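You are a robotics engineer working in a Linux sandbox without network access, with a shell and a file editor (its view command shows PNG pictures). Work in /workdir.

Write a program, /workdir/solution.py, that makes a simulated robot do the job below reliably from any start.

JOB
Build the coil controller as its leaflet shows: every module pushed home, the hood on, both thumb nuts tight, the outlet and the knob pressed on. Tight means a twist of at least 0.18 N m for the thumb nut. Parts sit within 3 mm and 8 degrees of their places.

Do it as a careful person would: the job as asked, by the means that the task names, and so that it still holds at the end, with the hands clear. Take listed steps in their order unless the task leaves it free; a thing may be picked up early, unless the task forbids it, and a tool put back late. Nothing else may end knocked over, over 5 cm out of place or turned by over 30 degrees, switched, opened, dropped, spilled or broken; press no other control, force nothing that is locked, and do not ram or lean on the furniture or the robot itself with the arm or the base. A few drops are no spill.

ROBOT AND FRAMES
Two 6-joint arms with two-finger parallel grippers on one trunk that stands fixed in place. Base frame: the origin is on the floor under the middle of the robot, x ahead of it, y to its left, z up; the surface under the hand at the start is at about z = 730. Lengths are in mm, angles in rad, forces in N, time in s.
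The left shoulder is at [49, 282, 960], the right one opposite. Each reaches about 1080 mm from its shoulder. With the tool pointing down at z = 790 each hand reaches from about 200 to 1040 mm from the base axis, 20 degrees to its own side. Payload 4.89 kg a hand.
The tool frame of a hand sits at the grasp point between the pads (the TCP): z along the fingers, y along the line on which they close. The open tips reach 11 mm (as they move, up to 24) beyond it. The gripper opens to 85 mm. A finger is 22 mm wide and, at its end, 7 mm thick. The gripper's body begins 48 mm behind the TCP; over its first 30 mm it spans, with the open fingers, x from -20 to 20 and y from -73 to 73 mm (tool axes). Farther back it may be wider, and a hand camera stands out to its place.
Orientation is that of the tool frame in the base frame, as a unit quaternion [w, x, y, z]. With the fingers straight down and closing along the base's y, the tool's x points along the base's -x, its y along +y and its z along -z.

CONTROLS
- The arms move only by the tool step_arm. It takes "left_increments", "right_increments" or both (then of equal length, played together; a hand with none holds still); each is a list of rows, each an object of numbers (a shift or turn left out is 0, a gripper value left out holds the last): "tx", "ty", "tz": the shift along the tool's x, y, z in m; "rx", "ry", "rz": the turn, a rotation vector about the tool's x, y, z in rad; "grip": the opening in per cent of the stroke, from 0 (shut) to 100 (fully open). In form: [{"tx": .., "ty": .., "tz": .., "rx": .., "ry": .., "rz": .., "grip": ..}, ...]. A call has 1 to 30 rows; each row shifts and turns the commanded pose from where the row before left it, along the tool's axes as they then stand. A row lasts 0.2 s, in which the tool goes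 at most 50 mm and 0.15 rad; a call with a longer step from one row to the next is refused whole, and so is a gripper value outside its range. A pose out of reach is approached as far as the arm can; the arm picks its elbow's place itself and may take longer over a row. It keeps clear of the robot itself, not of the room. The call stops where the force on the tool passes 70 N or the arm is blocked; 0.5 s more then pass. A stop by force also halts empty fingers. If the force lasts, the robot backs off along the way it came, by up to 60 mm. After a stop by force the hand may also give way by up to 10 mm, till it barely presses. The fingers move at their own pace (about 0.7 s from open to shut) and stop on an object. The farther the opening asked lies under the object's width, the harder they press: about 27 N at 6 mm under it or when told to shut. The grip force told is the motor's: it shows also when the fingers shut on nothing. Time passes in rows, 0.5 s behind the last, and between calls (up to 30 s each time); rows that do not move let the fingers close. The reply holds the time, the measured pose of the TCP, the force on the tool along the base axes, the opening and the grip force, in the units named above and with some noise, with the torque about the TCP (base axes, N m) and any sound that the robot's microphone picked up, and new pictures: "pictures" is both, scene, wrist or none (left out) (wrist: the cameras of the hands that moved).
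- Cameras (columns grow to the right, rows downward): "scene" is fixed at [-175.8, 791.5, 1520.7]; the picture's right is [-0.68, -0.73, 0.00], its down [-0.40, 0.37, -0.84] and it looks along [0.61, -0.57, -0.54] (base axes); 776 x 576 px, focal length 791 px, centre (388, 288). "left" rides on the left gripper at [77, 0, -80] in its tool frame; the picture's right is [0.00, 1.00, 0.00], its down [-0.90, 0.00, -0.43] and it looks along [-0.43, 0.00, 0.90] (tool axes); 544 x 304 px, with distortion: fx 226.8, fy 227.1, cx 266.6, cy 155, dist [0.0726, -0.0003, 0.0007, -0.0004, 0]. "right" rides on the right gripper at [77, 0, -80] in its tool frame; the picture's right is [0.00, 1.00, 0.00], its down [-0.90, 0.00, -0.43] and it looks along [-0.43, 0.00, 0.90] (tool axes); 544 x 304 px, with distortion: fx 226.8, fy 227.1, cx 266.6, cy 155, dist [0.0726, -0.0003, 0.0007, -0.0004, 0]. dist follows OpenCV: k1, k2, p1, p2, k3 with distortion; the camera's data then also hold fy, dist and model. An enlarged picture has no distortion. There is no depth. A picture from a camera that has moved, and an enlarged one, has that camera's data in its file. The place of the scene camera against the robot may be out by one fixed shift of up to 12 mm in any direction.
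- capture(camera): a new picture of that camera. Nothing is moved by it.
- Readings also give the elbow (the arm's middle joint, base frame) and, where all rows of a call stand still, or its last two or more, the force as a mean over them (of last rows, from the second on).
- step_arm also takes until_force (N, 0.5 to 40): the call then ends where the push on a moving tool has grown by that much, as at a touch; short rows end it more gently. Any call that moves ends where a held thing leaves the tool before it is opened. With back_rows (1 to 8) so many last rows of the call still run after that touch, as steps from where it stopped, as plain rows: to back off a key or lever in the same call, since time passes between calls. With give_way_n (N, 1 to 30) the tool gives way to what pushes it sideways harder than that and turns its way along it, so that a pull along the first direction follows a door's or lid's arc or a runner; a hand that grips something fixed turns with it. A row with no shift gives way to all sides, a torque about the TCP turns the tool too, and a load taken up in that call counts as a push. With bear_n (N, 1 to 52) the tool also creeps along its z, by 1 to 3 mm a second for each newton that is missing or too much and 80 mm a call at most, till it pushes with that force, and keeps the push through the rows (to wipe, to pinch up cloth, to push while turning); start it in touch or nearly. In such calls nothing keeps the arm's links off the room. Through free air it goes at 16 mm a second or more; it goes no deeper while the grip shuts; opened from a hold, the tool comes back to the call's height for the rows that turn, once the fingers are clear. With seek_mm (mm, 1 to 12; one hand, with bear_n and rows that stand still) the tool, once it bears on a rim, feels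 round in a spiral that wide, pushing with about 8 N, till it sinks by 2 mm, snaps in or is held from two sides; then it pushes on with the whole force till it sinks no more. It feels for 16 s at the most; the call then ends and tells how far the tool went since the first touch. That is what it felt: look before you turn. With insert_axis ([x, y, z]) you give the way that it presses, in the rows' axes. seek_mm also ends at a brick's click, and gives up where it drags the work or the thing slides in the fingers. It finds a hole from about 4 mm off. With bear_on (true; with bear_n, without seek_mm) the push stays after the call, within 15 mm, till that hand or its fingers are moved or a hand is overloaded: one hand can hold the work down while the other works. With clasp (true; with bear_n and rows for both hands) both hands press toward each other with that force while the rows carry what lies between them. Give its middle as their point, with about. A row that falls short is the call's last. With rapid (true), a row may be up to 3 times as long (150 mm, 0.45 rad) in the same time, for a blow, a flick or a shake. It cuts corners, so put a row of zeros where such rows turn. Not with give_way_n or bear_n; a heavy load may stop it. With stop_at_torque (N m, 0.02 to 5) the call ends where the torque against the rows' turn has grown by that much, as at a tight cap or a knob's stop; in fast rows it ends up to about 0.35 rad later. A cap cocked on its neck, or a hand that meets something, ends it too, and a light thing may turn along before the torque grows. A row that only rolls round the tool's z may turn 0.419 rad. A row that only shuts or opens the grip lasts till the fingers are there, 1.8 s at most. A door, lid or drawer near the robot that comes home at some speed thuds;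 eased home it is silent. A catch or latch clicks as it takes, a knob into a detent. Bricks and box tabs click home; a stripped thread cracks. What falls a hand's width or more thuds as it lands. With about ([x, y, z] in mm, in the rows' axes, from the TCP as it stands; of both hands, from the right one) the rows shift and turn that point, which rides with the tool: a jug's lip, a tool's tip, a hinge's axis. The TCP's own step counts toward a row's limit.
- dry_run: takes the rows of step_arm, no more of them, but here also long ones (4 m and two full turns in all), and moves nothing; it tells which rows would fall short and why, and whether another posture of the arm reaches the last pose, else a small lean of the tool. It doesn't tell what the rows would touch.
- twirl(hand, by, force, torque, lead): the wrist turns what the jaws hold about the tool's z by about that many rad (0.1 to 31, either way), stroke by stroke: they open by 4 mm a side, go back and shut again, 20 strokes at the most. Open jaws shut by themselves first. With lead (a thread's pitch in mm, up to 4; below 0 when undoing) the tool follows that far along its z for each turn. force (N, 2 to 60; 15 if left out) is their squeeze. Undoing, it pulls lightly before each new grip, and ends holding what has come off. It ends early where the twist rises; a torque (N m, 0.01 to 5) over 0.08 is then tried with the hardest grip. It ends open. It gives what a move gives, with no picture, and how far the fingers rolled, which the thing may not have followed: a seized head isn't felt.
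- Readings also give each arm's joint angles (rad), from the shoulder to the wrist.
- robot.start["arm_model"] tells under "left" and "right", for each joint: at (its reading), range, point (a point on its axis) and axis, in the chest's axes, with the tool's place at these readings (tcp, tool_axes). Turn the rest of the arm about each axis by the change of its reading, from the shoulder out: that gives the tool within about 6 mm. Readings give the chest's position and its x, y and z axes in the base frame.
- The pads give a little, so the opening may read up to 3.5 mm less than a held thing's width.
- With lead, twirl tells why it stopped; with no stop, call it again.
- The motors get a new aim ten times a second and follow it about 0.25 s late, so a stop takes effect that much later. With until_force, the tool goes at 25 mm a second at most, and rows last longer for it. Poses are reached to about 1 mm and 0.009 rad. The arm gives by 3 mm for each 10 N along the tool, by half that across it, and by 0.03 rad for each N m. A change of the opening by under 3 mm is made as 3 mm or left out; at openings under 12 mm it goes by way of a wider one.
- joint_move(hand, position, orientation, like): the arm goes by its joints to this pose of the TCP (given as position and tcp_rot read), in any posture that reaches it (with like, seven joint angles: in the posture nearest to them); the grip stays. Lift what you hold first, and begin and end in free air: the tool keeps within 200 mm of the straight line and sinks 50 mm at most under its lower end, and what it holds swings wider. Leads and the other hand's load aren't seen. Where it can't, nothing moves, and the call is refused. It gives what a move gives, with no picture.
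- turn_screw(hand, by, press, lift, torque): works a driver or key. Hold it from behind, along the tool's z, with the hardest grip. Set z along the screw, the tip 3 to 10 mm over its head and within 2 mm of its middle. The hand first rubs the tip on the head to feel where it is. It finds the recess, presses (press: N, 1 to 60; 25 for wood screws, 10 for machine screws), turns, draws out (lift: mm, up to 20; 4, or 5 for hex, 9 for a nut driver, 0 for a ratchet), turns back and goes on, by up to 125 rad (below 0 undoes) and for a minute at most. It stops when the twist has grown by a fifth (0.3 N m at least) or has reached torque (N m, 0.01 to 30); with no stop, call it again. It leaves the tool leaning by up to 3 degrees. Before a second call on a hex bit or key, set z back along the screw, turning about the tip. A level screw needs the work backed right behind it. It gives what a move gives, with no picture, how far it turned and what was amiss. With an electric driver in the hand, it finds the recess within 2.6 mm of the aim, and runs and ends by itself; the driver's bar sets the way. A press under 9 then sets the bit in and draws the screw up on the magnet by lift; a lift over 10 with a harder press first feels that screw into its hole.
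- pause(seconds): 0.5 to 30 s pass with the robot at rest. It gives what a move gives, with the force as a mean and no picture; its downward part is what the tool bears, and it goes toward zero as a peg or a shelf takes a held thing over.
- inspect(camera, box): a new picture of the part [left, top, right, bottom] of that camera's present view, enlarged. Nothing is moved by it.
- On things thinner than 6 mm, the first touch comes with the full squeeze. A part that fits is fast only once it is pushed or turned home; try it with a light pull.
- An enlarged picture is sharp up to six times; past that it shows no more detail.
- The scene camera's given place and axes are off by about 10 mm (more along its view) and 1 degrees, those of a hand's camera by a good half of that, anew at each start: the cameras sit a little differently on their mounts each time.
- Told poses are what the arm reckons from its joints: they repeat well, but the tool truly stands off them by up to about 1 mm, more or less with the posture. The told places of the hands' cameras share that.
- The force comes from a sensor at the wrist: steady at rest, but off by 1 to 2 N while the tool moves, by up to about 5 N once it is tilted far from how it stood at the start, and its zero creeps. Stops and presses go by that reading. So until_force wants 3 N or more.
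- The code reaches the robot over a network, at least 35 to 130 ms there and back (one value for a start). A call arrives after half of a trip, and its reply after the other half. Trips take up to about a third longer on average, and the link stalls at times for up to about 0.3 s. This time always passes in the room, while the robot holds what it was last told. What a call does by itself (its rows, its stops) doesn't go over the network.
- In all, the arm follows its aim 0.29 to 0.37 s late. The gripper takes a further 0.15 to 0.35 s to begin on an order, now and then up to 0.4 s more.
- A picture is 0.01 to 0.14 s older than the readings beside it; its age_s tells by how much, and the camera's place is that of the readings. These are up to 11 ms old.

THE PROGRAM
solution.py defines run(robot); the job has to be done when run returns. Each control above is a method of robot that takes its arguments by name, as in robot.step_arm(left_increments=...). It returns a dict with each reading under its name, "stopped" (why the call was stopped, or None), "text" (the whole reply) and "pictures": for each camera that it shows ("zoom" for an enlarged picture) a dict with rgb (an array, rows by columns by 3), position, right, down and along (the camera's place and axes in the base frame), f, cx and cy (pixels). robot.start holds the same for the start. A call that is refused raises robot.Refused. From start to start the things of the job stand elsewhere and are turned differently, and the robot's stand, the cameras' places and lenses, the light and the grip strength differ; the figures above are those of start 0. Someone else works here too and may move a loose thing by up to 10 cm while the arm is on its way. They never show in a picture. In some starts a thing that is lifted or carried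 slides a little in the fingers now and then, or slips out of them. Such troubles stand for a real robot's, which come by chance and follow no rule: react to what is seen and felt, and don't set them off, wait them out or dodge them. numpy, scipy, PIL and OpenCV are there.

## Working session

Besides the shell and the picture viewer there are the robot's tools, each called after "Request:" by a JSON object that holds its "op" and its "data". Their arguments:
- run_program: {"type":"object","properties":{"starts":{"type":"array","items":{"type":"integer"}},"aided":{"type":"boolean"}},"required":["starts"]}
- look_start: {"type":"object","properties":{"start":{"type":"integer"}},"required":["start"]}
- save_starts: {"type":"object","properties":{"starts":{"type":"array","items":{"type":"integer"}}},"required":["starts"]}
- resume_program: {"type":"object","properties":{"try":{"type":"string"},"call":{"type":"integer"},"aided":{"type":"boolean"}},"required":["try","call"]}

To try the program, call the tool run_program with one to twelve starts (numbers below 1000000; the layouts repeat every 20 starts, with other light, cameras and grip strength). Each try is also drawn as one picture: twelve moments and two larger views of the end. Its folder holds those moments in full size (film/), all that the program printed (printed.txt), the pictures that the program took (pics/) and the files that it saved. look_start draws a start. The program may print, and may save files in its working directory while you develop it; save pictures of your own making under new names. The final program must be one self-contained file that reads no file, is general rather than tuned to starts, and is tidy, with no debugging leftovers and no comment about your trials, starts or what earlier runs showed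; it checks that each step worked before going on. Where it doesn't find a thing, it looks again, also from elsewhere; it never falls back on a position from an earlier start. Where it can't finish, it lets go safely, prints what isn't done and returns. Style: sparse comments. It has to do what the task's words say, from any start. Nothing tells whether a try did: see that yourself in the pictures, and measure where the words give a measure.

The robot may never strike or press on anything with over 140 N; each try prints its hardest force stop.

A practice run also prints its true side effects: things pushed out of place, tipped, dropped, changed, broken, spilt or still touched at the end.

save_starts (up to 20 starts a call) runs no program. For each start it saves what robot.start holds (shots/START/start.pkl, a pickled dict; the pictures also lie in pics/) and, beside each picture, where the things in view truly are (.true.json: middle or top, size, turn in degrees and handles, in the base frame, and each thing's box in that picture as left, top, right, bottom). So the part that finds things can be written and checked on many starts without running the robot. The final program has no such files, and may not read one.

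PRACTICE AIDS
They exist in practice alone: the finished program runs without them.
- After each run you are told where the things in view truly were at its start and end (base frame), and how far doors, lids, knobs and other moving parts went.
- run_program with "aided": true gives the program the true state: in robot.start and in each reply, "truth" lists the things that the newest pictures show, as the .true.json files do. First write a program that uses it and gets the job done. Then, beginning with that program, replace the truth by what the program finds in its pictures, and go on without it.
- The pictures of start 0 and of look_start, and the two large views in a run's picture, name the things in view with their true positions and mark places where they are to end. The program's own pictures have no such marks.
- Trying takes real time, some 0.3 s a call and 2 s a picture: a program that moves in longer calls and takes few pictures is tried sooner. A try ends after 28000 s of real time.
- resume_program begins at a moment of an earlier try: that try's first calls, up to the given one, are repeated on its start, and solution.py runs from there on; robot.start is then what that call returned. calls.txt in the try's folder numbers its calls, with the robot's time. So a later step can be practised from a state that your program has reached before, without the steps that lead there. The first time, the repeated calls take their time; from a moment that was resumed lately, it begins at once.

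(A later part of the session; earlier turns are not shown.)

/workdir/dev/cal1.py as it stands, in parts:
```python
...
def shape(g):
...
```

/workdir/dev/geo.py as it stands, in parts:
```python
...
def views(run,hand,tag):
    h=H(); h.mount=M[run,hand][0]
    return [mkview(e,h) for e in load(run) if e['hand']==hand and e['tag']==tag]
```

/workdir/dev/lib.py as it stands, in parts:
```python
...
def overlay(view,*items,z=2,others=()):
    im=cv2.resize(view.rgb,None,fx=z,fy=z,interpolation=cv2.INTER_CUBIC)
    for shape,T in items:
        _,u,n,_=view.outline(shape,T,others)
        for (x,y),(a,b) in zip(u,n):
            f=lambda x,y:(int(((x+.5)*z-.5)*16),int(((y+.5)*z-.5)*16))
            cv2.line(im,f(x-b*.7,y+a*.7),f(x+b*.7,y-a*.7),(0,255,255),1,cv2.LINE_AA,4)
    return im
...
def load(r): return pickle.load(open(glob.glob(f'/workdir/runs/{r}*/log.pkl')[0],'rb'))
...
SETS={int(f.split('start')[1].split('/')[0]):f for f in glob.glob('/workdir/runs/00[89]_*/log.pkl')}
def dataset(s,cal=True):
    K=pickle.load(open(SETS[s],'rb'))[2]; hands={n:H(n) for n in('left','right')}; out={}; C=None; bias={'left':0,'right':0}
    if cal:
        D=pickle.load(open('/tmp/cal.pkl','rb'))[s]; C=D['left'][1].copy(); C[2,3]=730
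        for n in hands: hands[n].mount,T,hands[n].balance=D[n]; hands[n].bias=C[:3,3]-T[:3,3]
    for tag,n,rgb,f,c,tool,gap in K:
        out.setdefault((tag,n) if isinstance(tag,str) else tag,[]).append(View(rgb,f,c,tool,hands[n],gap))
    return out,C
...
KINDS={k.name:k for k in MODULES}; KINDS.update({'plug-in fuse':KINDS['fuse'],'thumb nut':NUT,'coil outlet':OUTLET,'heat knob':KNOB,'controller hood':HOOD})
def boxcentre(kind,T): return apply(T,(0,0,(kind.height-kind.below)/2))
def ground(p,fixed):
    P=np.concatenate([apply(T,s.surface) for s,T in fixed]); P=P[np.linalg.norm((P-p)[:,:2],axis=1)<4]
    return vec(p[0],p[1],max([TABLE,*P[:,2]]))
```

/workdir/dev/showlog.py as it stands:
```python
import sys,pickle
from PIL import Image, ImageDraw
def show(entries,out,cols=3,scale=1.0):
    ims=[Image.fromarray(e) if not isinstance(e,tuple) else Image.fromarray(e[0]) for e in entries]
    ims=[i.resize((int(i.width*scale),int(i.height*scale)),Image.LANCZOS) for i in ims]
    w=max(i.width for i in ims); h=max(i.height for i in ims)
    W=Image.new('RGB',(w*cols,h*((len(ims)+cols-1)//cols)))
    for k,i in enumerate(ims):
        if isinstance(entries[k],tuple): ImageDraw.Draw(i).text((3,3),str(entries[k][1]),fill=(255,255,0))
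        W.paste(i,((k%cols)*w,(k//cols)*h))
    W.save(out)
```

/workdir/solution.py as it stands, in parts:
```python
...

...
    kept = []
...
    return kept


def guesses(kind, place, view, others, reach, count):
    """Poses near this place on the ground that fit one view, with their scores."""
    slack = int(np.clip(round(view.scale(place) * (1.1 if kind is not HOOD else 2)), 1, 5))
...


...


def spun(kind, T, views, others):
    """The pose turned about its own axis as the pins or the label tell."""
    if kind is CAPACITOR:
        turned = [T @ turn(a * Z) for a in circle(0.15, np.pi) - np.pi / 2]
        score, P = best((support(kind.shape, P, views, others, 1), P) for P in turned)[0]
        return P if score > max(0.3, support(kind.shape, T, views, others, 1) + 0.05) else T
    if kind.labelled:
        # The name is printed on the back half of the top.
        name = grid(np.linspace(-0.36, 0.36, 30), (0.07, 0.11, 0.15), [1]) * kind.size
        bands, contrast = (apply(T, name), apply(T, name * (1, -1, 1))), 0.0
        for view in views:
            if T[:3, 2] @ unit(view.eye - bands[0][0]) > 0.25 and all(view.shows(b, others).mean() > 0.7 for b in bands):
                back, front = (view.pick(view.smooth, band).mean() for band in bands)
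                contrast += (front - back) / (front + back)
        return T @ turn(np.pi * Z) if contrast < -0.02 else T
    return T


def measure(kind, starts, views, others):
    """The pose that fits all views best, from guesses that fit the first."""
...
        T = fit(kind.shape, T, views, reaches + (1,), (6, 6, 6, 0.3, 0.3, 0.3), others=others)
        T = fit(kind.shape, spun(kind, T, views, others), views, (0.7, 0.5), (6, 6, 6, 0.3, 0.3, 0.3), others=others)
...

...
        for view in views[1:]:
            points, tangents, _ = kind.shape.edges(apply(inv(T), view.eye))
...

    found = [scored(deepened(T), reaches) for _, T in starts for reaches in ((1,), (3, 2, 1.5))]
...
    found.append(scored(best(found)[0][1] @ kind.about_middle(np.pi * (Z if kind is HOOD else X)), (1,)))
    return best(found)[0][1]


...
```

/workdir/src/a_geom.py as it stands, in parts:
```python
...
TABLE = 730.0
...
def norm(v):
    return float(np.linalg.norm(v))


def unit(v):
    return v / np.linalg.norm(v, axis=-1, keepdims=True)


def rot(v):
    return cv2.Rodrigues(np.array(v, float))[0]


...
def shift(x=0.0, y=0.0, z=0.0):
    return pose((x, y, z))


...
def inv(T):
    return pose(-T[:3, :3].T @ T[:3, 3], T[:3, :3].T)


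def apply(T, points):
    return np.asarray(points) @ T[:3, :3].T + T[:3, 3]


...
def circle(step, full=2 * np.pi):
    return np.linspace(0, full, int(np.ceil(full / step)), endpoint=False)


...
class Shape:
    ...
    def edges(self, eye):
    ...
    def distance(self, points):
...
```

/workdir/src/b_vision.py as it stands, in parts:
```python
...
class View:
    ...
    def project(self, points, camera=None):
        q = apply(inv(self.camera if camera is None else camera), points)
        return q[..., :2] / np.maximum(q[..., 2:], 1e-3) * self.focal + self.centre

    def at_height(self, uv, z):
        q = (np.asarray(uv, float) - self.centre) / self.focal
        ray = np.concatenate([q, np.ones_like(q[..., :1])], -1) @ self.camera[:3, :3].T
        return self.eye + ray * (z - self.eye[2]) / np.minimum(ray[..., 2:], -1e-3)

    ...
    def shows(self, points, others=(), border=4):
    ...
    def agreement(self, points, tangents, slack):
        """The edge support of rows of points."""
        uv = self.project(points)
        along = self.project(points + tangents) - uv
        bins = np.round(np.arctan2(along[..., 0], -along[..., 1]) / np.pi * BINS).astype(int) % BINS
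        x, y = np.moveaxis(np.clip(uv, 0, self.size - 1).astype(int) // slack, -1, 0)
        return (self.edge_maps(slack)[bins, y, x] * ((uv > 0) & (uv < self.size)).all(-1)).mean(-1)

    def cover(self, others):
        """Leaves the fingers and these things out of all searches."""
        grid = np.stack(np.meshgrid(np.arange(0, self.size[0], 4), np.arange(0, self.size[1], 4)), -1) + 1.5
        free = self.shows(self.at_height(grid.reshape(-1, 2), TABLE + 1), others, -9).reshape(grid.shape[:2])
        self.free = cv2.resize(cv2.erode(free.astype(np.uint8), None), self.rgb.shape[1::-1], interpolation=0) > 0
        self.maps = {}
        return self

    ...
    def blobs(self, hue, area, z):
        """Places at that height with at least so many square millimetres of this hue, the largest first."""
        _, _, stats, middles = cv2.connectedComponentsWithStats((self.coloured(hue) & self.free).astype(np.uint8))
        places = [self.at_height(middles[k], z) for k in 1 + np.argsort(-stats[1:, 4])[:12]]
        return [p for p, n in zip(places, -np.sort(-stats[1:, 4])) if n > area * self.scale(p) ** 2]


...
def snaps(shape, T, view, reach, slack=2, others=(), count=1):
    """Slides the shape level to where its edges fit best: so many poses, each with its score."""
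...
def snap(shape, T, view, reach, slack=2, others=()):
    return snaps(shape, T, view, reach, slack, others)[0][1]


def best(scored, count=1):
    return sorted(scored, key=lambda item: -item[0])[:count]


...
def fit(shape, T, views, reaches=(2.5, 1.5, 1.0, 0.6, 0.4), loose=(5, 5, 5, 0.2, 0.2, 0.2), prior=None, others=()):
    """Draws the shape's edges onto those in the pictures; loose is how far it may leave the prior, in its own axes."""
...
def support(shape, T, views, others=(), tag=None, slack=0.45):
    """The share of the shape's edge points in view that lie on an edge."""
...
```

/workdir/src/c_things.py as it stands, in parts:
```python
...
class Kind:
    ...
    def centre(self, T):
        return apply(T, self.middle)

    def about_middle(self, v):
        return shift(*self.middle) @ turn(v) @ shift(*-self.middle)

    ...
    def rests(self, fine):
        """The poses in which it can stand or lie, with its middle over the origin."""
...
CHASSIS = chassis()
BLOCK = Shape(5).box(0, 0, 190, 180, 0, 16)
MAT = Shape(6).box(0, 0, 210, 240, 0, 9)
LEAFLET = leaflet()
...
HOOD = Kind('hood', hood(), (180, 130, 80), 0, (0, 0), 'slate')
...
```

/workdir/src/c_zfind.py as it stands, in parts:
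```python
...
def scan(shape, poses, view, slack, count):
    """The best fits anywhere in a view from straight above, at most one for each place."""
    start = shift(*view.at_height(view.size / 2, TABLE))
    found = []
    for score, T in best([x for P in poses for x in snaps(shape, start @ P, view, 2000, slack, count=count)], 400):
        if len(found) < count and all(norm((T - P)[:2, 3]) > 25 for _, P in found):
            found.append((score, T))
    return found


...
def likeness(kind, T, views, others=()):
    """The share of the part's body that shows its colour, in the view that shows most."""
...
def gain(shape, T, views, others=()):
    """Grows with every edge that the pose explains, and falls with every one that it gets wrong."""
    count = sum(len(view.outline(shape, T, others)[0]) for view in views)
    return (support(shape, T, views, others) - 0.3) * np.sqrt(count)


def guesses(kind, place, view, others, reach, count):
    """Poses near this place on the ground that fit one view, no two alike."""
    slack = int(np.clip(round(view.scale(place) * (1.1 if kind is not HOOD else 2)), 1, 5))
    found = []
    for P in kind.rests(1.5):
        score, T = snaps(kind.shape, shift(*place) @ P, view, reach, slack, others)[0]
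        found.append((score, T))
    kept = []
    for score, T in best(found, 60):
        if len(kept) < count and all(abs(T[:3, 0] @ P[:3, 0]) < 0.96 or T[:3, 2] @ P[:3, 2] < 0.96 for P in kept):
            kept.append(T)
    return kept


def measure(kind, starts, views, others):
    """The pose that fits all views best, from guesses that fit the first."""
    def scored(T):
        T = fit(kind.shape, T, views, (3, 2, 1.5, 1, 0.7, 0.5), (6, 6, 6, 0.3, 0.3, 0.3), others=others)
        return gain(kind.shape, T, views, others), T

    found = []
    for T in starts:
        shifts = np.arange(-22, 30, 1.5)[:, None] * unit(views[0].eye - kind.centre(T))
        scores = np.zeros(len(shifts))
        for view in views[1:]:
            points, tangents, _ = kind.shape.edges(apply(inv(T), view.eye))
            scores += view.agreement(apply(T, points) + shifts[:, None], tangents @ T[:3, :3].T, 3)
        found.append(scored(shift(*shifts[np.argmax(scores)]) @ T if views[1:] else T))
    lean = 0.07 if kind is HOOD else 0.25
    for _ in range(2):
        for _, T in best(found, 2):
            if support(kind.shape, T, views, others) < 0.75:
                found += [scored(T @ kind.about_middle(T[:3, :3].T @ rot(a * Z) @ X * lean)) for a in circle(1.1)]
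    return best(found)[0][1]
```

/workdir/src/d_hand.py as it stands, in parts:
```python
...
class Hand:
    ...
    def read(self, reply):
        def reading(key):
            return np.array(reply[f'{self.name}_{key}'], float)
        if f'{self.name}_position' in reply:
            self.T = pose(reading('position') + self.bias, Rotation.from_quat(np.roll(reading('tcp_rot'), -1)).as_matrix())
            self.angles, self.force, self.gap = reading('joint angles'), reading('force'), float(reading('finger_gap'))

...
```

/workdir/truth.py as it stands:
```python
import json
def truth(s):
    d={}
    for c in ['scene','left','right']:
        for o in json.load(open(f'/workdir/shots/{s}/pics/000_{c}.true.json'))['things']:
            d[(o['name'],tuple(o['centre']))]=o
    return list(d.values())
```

```bash
cd /workdir; python3 - <<'E'
p='/workdir/src/c_zfind.py'; s=open(p).read()
a=s.index("def measure(")
s=s[:a]+'''def likely(kind, T):
    """From 0 to 1: parts seldom lean or stand on their heads, and never sink into the table."""
    up = np.abs(T[2, :3])
    lean = np.arccos(min(1.0, max(up[2], norm(up[:2]) if kind.is_round else up.max())))
    sunk = max(0.0, TABLE - 3 - apply(T, kind.shape.corners)[:, 2].min())
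    return np.exp(-lean / 2.5 - sunk / 10) * (0.85 if T[2, 2] < -0.7 else 1.0)


def measure(kind, starts, views, others):
    """The pose that fits all views best, from guesses that fit the first."""
    def scored(T, reaches):
        T = fit(kind.shape, T, views, reaches + (1, 0.7, 0.5), (6, 6, 6, 0.3, 0.3, 0.3), others=others)
        return gain(kind.shape, T, views, others) * likely(kind, T), T

    def deepened(T):
        shifts = np.arange(-22, 30, 1.0)[:, None] * unit(views[0].eye - kind.centre(T))
        scores = -1e-3 * np.linalg.norm(shifts, axis=1)
        for view in views[1:]:
            points, tangents, _ = kind.shape.edges(apply(inv(T), view.eye))
            scores += view.agreement(apply(T, points) + shifts[:, None], tangents @ T[:3, :3].T, 2)
        return shift(*shifts[np.argmax(scores)]) @ T

    found = [scored(deepened(T), reaches) for T in starts for reaches in ((1,), (3, 2, 1.5))]
    lean = 0.06 if kind is HOOD else 0.22
    for phase in (0, 0.5):
        for _, T in distinct(found, 3 if phase == 0 else 1):
            for a in circle(1.1) + phase:
                P = T @ kind.about_middle(T[:3, :3].T @ rot(a * Z) @ X * lean)
                found.append(scored(deepened(snap(kind.shape, P, views[0], 5, 2, others)), (2, 1.5)))
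    return best(found)[0][1]
'''
a=s.index("    kept = []"); b=s.index("def likely")
s=s[:a]+"    return distinct(found, count)\n\n\n"+s[b:]
s=s.replace('''    found = []
    for P in kind.rests(1.5):
        score, T = snaps(kind.shape, shift(*place) @ P, view, reach, slack, others)[0]
        found.append((score, T))
''','''    found = [snaps(kind.shape, shift(*place) @ P, view, reach, slack, others)[0] for P in kind.rests(1.5)]
''')
s=s.replace('''def guesses(''','''def distinct(scored, count):
    """The best scored poses, no two turned alike."""
    kept = []
    for score, T in best(scored, 60):
        if len(kept) < count and all(abs(T[:3, 0] @ P[:3, 0]) < 0.96 or T[:3, 2] @ P[:3, 2] < 0.96 for _, P in kept):
            kept.append((score, T))
    return kept


def guesses(''').replace("that fit one view, no two alike.","that fit one view, with their scores.")
s=s.replace("for T in starts for reaches","for _, T in starts for reaches")
open(p,'w').write(s)
E
OMP_NUM_THREADS=1 python3 /tmp/m.py
cat > /tmp/s.py <<'E'
import sys; sys.path.insert(0,'/workdir/dev')
from lib import *
from multiprocessing import Pool
BIG=pickle.load(open('/tmp/big.pkl','rb'))
def one(s):
    D,C=dataset(s); Lf,B,Mt=BIG[s]; fixed=[(BLOCK,B),(MAT,Mt),(CHASSIS,C)]; out=[]
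    for hand,names in (('left',['relay','heat sink','power module','plug-in fuse','probe module','control card','capacitor']),('right',['thumb nut','coil outlet','heat knob','controller hood'])):
        for n in names:
            kind=KINDS[n]; t0=time.time(); cands=[]
            for v in D['tile',hand] if kind is not HOOD else D['over',hand]:
                if v.free is True: v.cover([(LEAFLET,Lf),(CHASSIS,C)])
                if kind.hue and kind is not HOOD: seeds=v.blobs(kind.hue,25,TABLE+20)[:5]
                else: seeds=[kind.centre(T) for _,T in scan(kind.shape,[P for P in kind.rests(1) if P[2,2]>-.5],v,2 if kind is not HOOD else 1,3)]
                for p in seeds:
                    g=ground(p,fixed); p=v.at_height(v.project(p),g[2]+(15 if kind is not HOOD else 40)); g=ground(p,fixed)
                    others=[(sh,T) for sh,T in fixed if sh.distance(apply(inv(T),g[None]))[0]<60]
                    r=[]
                    for sc,T in guesses(kind,g,v,others,18,3):
                        T=fit(kind.shape,T,[v],(2,1.5,1),(3,3,3,.1,.1,.1),others=others)
                        r.append((gain(kind.shape,T,[v],others)*likely(kind,T),support(kind.shape,T,[v],others),likeness(kind,T,[v],others),T,v.shows(apply(T,kind.shape.corners)).mean()))
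                    cands.append(best(r)[0])
            tr=[o['centre'] for o in truth(s) if o['name']==n]
            out.append((s,n,[(c[0],c[1],c[2],c[4],min(norm(boxcentre(kind,c[3])-t) for t in tr)) for c in cands],time.time()-t0))
    return out
R=sum(Pool(2).map(one,sorted(SETS)),[]); pickle.dump(R,open('/tmp/s.pkl','wb'))
for n in sorted({r[1] for r in R}):
    r=[x for x in R if x[1]==n]; print(n,'t',np.mean([x[3] for x in r]).round(1))
    f=lambda c:'%.1f/%.2f/%.2f'%c[:3] if c else '-'
    print('  true ',' '.join(f(max([c for c in x[2] if c[4]<15],default=None)) for x in r))
    print('  false',' '.join(f(max([c for c in x[2] if c[4]>30],default=None)) for x in r))
E
OMP_NUM_THREADS=1 python3 /tmp/s.py
```

```text
capacitor 13 / 14 rms [0.38 0.59 0.69] sup min [0.62 0.65] mean [0.69 0.75] like [0.6 1. ] t [0.09 0.81]
coil outlet 14 / 14 rms [0.34 0.54 0.34] sup min [0.86 0.76] mean [0.89 0.82] like [0.86 1.  ] t [0.07 0.65]
control card 14 / 14 rms [0.49 0.43 0.6 ] sup min [0.47 0.8 ] mean [0.65 0.84] like [0.21 0.25] t [0.21 1.02]
controller hood 14 / 14 rms [0.49 0.61 0.97] sup min [0.58 0.58] mean [0.72 0.71] like [0.78 0.87] t [0.18 0.89]
heat knob 14 / 14 rms [0.61 0.5  0.48] sup min [0.85 0.87] mean [0.9  0.91] like [1. 1.] t [0.08 0.6 ]
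heat sink 14 / 14 rms [0.33 0.44 0.58] sup min [0.75 0.74] mean [0.84 0.82] like [1. 1.] t [0.39 1.6 ]
plug-in fuse 14 / 14 rms [0.5  0.61 0.84] sup min [0.73 0.59] mean [0.8  0.74] like [1. 1.] t [0.06 0.67]
power module 14 / 14 rms [0.31 0.45 0.47] sup min [0.68 0.68] mean [0.88 0.89] like [1. 1.] t [0.23 0.73]
probe module 14 / 14 rms [0.52 0.41 0.67] sup min [0.68 0.73] mean [0.85 0.82] like [1. 1.] t [0.11 0.55]
relay 14 / 14 rms [0.39 0.54 0.47] sup min [0.7  0.62] mean [0.82 0.82] like [1. 1.] t [0.18 0.75]
thumb nut 28 / 28 rms [0.4  0.54 0.47] sup min [0.71 0.6 ] mean [0.83 0.72] like [0.76 0.84] t [0.08 0.67]
3 capacitor [-0.5 -8.3  0.7] 87 90 [0.57 0.54] 1.0
capacitor t 0.2
  true  3.6/0.59/1.00 0.4/0.34/0.11 3.7/0.62/1.00 4.1/0.66/0.91 5.1/0.67/1.00 1.6/0.43/0.50 4.3/0.63/1.00 5.0/0.66/1.00 3.5/0.56/1.00 0.2/0.32/1.00 0.6/0.42/0.19 5.6/0.72/1.00 5.3/0.71/1.00 2.1/0.51/0.31
  false - - - - - - - - - - - - - -
coil outlet t 1.2
  true  7.0/0.94/1.00 5.3/0.78/1.00 7.4/0.93/0.86 4.4/0.70/1.00 7.4/0.92/0.89 5.7/0.79/1.00 5.3/0.78/1.00 5.9/0.81/1.00 6.9/0.93/1.00 6.4/0.89/1.00 5.8/0.94/0.86 7.2/0.90/0.89 4.9/0.75/1.00 4.7/0.73/1.00
  false 5.1/0.71/1.00 4.1/0.64/0.25 4.1/0.66/0.09 4.1/0.64/1.00 3.9/0.69/0.00 4.5/0.64/1.00 4.7/0.73/0.19 4.6/0.69/0.18 3.6/0.63/0.14 5.0/0.68/0.41 4.6/0.65/0.00 5.4/0.70/1.00 4.9/0.69/1.00 5.1/0.71/1.00
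control card t 0.7
  true  10.5/0.85/0.38 5.7/0.65/0.43 6.9/0.76/0.38 6.8/0.73/0.35 3.4/0.61/0.20 6.3/0.72/0.37 6.1/0.71/0.35 4.2/0.59/0.44 5.2/0.63/0.30 8.0/0.84/0.35 7.0/0.76/0.35 5.7/0.74/0.28 6.9/0.74/0.33 5.4/0.64/0.27
  false - 2.0/0.51/0.00 - - - - - - - - - - - -
controller hood t 1.2
  true  7.0/0.69/0.76 4.9/0.54/0.90 7.8/0.68/0.85 10.5/0.82/0.81 6.8/0.66/0.87 5.7/0.60/0.88 9.2/0.75/0.84 6.8/0.67/0.92 7.8/0.68/0.87 6.6/0.61/0.83 9.7/0.81/0.92 8.6/0.71/0.78 10.2/0.77/0.87 9.0/0.77/0.80
  false 2.6/0.44/0.37 0.4/0.32/0.00 1.8/0.40/0.10 1.0/0.35/0.61 2.1/0.42/0.22 -0.3/0.29/0.00 0.2/0.31/0.00 2.0/0.41/0.02 2.1/0.42/0.00 2.2/0.41/0.28 1.7/0.40/0.12 -0.7/0.27/0.00 0.6/0.33/0.37 1.0/0.35/0.47
heat knob t 1.2
  true  5.1/0.93/1.00 5.2/0.93/1.00 5.1/0.93/1.00 5.2/0.93/1.00 5.2/0.94/1.00 5.6/0.92/1.00 5.2/0.93/1.00 5.8/0.88/1.00 5.0/0.92/1.00 5.4/0.85/1.00 5.0/0.91/1.00 5.3/0.84/1.00 5.1/0.93/1.00 5.3/0.94/1.00
  false 4.1/0.68/1.00 4.0/0.67/0.40 3.6/0.67/0.35 3.7/0.64/1.00 3.0/0.62/0.29 3.5/0.61/1.00 3.4/0.61/1.00 3.4/0.61/1.00 3.6/0.62/1.00 4.2/0.70/1.00 3.8/0.65/1.00 3.5/0.61/1.00 3.7/0.66/1.00 3.3/0.61/1.00
heat sink t 10.0
  true  9.3/0.81/1.00 10.7/0.86/1.00 9.8/0.84/1.00 5.2/0.62/1.00 8.3/0.74/1.00 8.6/0.72/1.00 8.6/0.73/1.00 6.0/0.58/1.00 9.4/0.81/1.00 6.2/0.63/1.00 8.7/0.70/1.00 9.2/0.87/1.00 9.6/0.84/1.00 11.4/0.80/1.00
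  false 7.2/0.68/0.39 8.3/0.85/1.00 7.2/0.67/0.50 9.6/0.79/1.00 7.3/0.75/1.00 10.2/0.83/0.00 9.0/0.79/0.00 8.4/0.74/1.00 6.6/0.71/0.13 9.2/0.76/0.87 8.9/0.78/0.21 11.3/0.87/1.00 8.6/0.73/0.00 10.5/0.84/0.00
plug-in fuse t 0.2
  true  4.1/0.70/1.00 3.6/0.66/1.00 4.0/0.71/1.00 3.6/0.66/1.00 3.3/0.68/1.00 4.7/0.76/1.00 3.5/0.64/1.00 2.8/0.62/1.00 4.3/0.72/1.00 3.0/0.83/1.00 4.4/0.86/1.00 3.4/0.70/1.00 5.1/0.81/1.00 2.2/0.55/1.00
  false - - - - - - - - - - - - - -
power module t 6.1
  true  5.5/0.91/1.00 5.8/0.92/1.00 5.0/0.72/1.00 5.4/0.92/1.00 6.5/0.84/1.00 5.4/0.91/1.00 6.8/0.94/1.00 5.6/0.93/1.00 5.8/0.93/1.00 5.8/0.92/1.00 5.6/0.93/1.00 4.7/0.80/1.00 6.6/0.94/1.00 5.3/0.92/1.00
  false 4.2/0.68/0.50 3.8/0.65/1.00 3.1/0.61/1.00 3.6/0.61/1.00 2.5/0.53/1.00 4.0/0.68/1.00 3.8/0.68/1.00 3.9/0.69/1.00 3.2/0.64/1.00 3.6/0.63/0.50 4.0/0.69/1.00 3.6/0.61/1.00 3.6/0.61/1.00 4.6/0.69/1.00
probe module t 0.3
  true  6.0/0.81/1.00 4.6/0.93/0.33 5.6/0.91/1.00 6.0/0.86/1.00 5.3/0.92/1.00 5.5/0.86/1.00 5.5/0.86/1.00 5.6/0.81/1.00 5.1/0.77/1.00 5.8/0.81/1.00 6.2/0.86/1.00 5.6/0.86/1.00 6.5/0.94/1.00 6.1/0.79/1.00
  false 3.8/0.83/0.00 3.0/0.62/0.00 - - - - - 3.0/0.61/0.00 - 4.6/0.70/0.00 - - - -
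relay t 0.6
  true  6.2/0.91/1.00 5.5/0.71/1.00 6.1/0.91/1.00 5.2/0.81/1.00 5.0/0.70/1.00 4.4/0.69/1.00 6.3/0.88/1.00 5.1/0.77/1.00 6.6/0.85/1.00 5.0/0.70/1.00 5.8/0.85/1.00 6.3/0.88/1.00 5.1/0.75/1.00 5.8/0.83/1.00
  false - - - - - - - - - - - - - -
thumb nut t 0.6
  true  4.5/0.69/0.87 4.9/0.80/0.90 4.6/0.71/0.89 3.5/0.70/0.46 4.7/0.73/1.00 4.7/0.71/0.89 4.8/0.83/0.77 4.3/0.74/0.90 5.0/0.77/0.42 4.6/0.75/0.90 3.5/0.66/0.79 4.2/0.67/0.87 3.6/0.70/0.49 3.7/0.66/0.81
  false - - - - - - - - - - - - - -
```

```bash
cd /workdir; cat > /tmp/u.py <<'E'
import sys; sys.path.insert(0,'/workdir/dev')
from lib import *
R=pickle.load(open('/tmp/m.pkl','rb')); BIG=pickle.load(open('/tmp/big.pkl','rb'))
ims=[(cv2.resize(i[50:250,172:372],None,fx=1.3,fy=1.3),f'{x[0]} {x[1]}') for x in R if x[1]=='capacitor' and x[0] in (3,1,14) for i in x[10]]
for s in (1,6,14,15,19,8):
    D,C=dataset(s); Lf,B,Mt=BIG[s]; fixed=[(BLOCK,B),(MAT,Mt),(CHASSIS,C)]; kind=KINDS['capacitor']
    for v in D['tile','left']:
        v.cover([(LEAFLET,Lf),(CHASSIS,C)])
        for p in v.blobs('blue',25,TABLE+20)[:1]:
            g=ground(p,fixed); G=guesses(kind,g,v,fixed[:1],18,3); print(s,[(round(a,2),T[:3,2]) for a,T in G])
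            u=v.project(p).astype(int)*3; im=np.pad(overlay(v,(kind.shape,G[0][1]),z=3,others=fixed[:1]),((130,130),(130,130),(0,0))); ims.append((im[u[1]:u[1]+260,u[0]:u[0]+260],s))
show(ims[:18],'/tmp/a.png',6,1)
E
python3 /tmp/u.py
```

```text
1 [(0.52, array([ 0., -0., -1.])), (0.51, array([0., 0., 1.])), (0.38, array([ 0.782, -0.623,  0.   ]))]
1 [(0.62, array([0., 0., 1.])), (0.41, array([ 0., -0., -1.])), (0.36, array([-0.064,  0.998,  0.   ]))]
1 [(0.44, array([-0.375, -0.927,  0.   ])), (0.4, array([ 0., -0., -1.])), (0.37, array([-0.696, -0.718,  0.   ]))]
1 [(0.6, array([0., 0., 1.])), (0.36, array([-0.064,  0.998,  0.   ])), (0.36, array([ 0., -0., -1.]))]
6 [(0.53, array([ 0., -0., -1.])), (0.52, array([0., 0., 1.])), (0.43, array([ 0.696, -0.718,  0.   ]))]
6 [(0.59, array([0., 0., 1.])), (0.37, array([ 0., -0., -1.])), (0.35, array([0.315, 0.949, 0.   ]))]
6 [(0.59, array([0., 0., 1.])), (0.58, array([ 0., -0., -1.])), (0.48, array([-0.696, -0.718,  0.   ]))]
6 [(0.57, array([0., 0., 1.])), (0.4, array([-0.064,  0.998,  0.   ])), (0.35, array([ 0., -0., -1.]))]
14 [(0.5, array([ 0., -0., -1.])), (0.49, array([0., 0., 1.])), (0.37, array([ 0.375, -0.927,  0.   ]))]
14 [(0.63, array([0., 0., 1.])), (0.41, array([ 0., -0., -1.])), (0.38, array([-0.064,  0.998,  0.   ]))]
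14 [(0.53, array([-0.491, -0.871,  0.   ])), (0.38, array([ 0.782, -0.623,  0.   ])), (0.36, array([0.887, 0.463, 0.   ]))]
14 [(0.6, array([0., 0., 1.])), (0.42, array([-0.064,  0.998,  0.   ])), (0.35, array([ 0., -0., -1.]))]
15 [(0.42, array([ 0., -0., -1.])), (0.4, array([0., 0., 1.])), (0.36, array([ 0.855, -0.518,  0.   ]))]
15 [(0.58, array([0., 0., 1.])), (0.38, array([ 0., -0., -1.])), (0.35, array([0.064, 0.998, 0.   ]))]
15 [(0.48, array([0., 0., 1.])), (0.48, array([ 0., -0., -1.])), (0.37, array([-0.855, -0.518,  0.   ]))]
15 [(0.54, array([0., 0., 1.])), (0.36, array([ 0., -0., -1.])), (0.35, array([-0.064,  0.998,  0.   ]))]
19 [(0.48, array([0., 0., 1.])), (0.47, array([ 0., -0., -1.])), (0.38, array([ 0.782, -0.623,  0.   ]))]
19 [(0.63, array([0., 0., 1.])), (0.4, array([ 0., -0., -1.])), (0.39, array([-0.191,  0.982,  0.   ]))]
19 [(0.57, array([0., 0., 1.])), (0.39, array([-0.064,  0.998,  0.   ])), (0.37, array([ 0.375, -0.927,  0.   ]))]
8 [(0.57, array([-0.887,  0.463,  0.   ])), (0.53, array([-0.987, -0.16 ,  0.   ])), (0.51, array([ 0.914, -0.405,  0.   ]))]
8 [(0.56, array([-0.887,  0.463,  0.   ])), (0.55, array([ 0.914, -0.405,  0.   ])), (0.45, array([-0.995,  0.096,  0.   ]))]
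```

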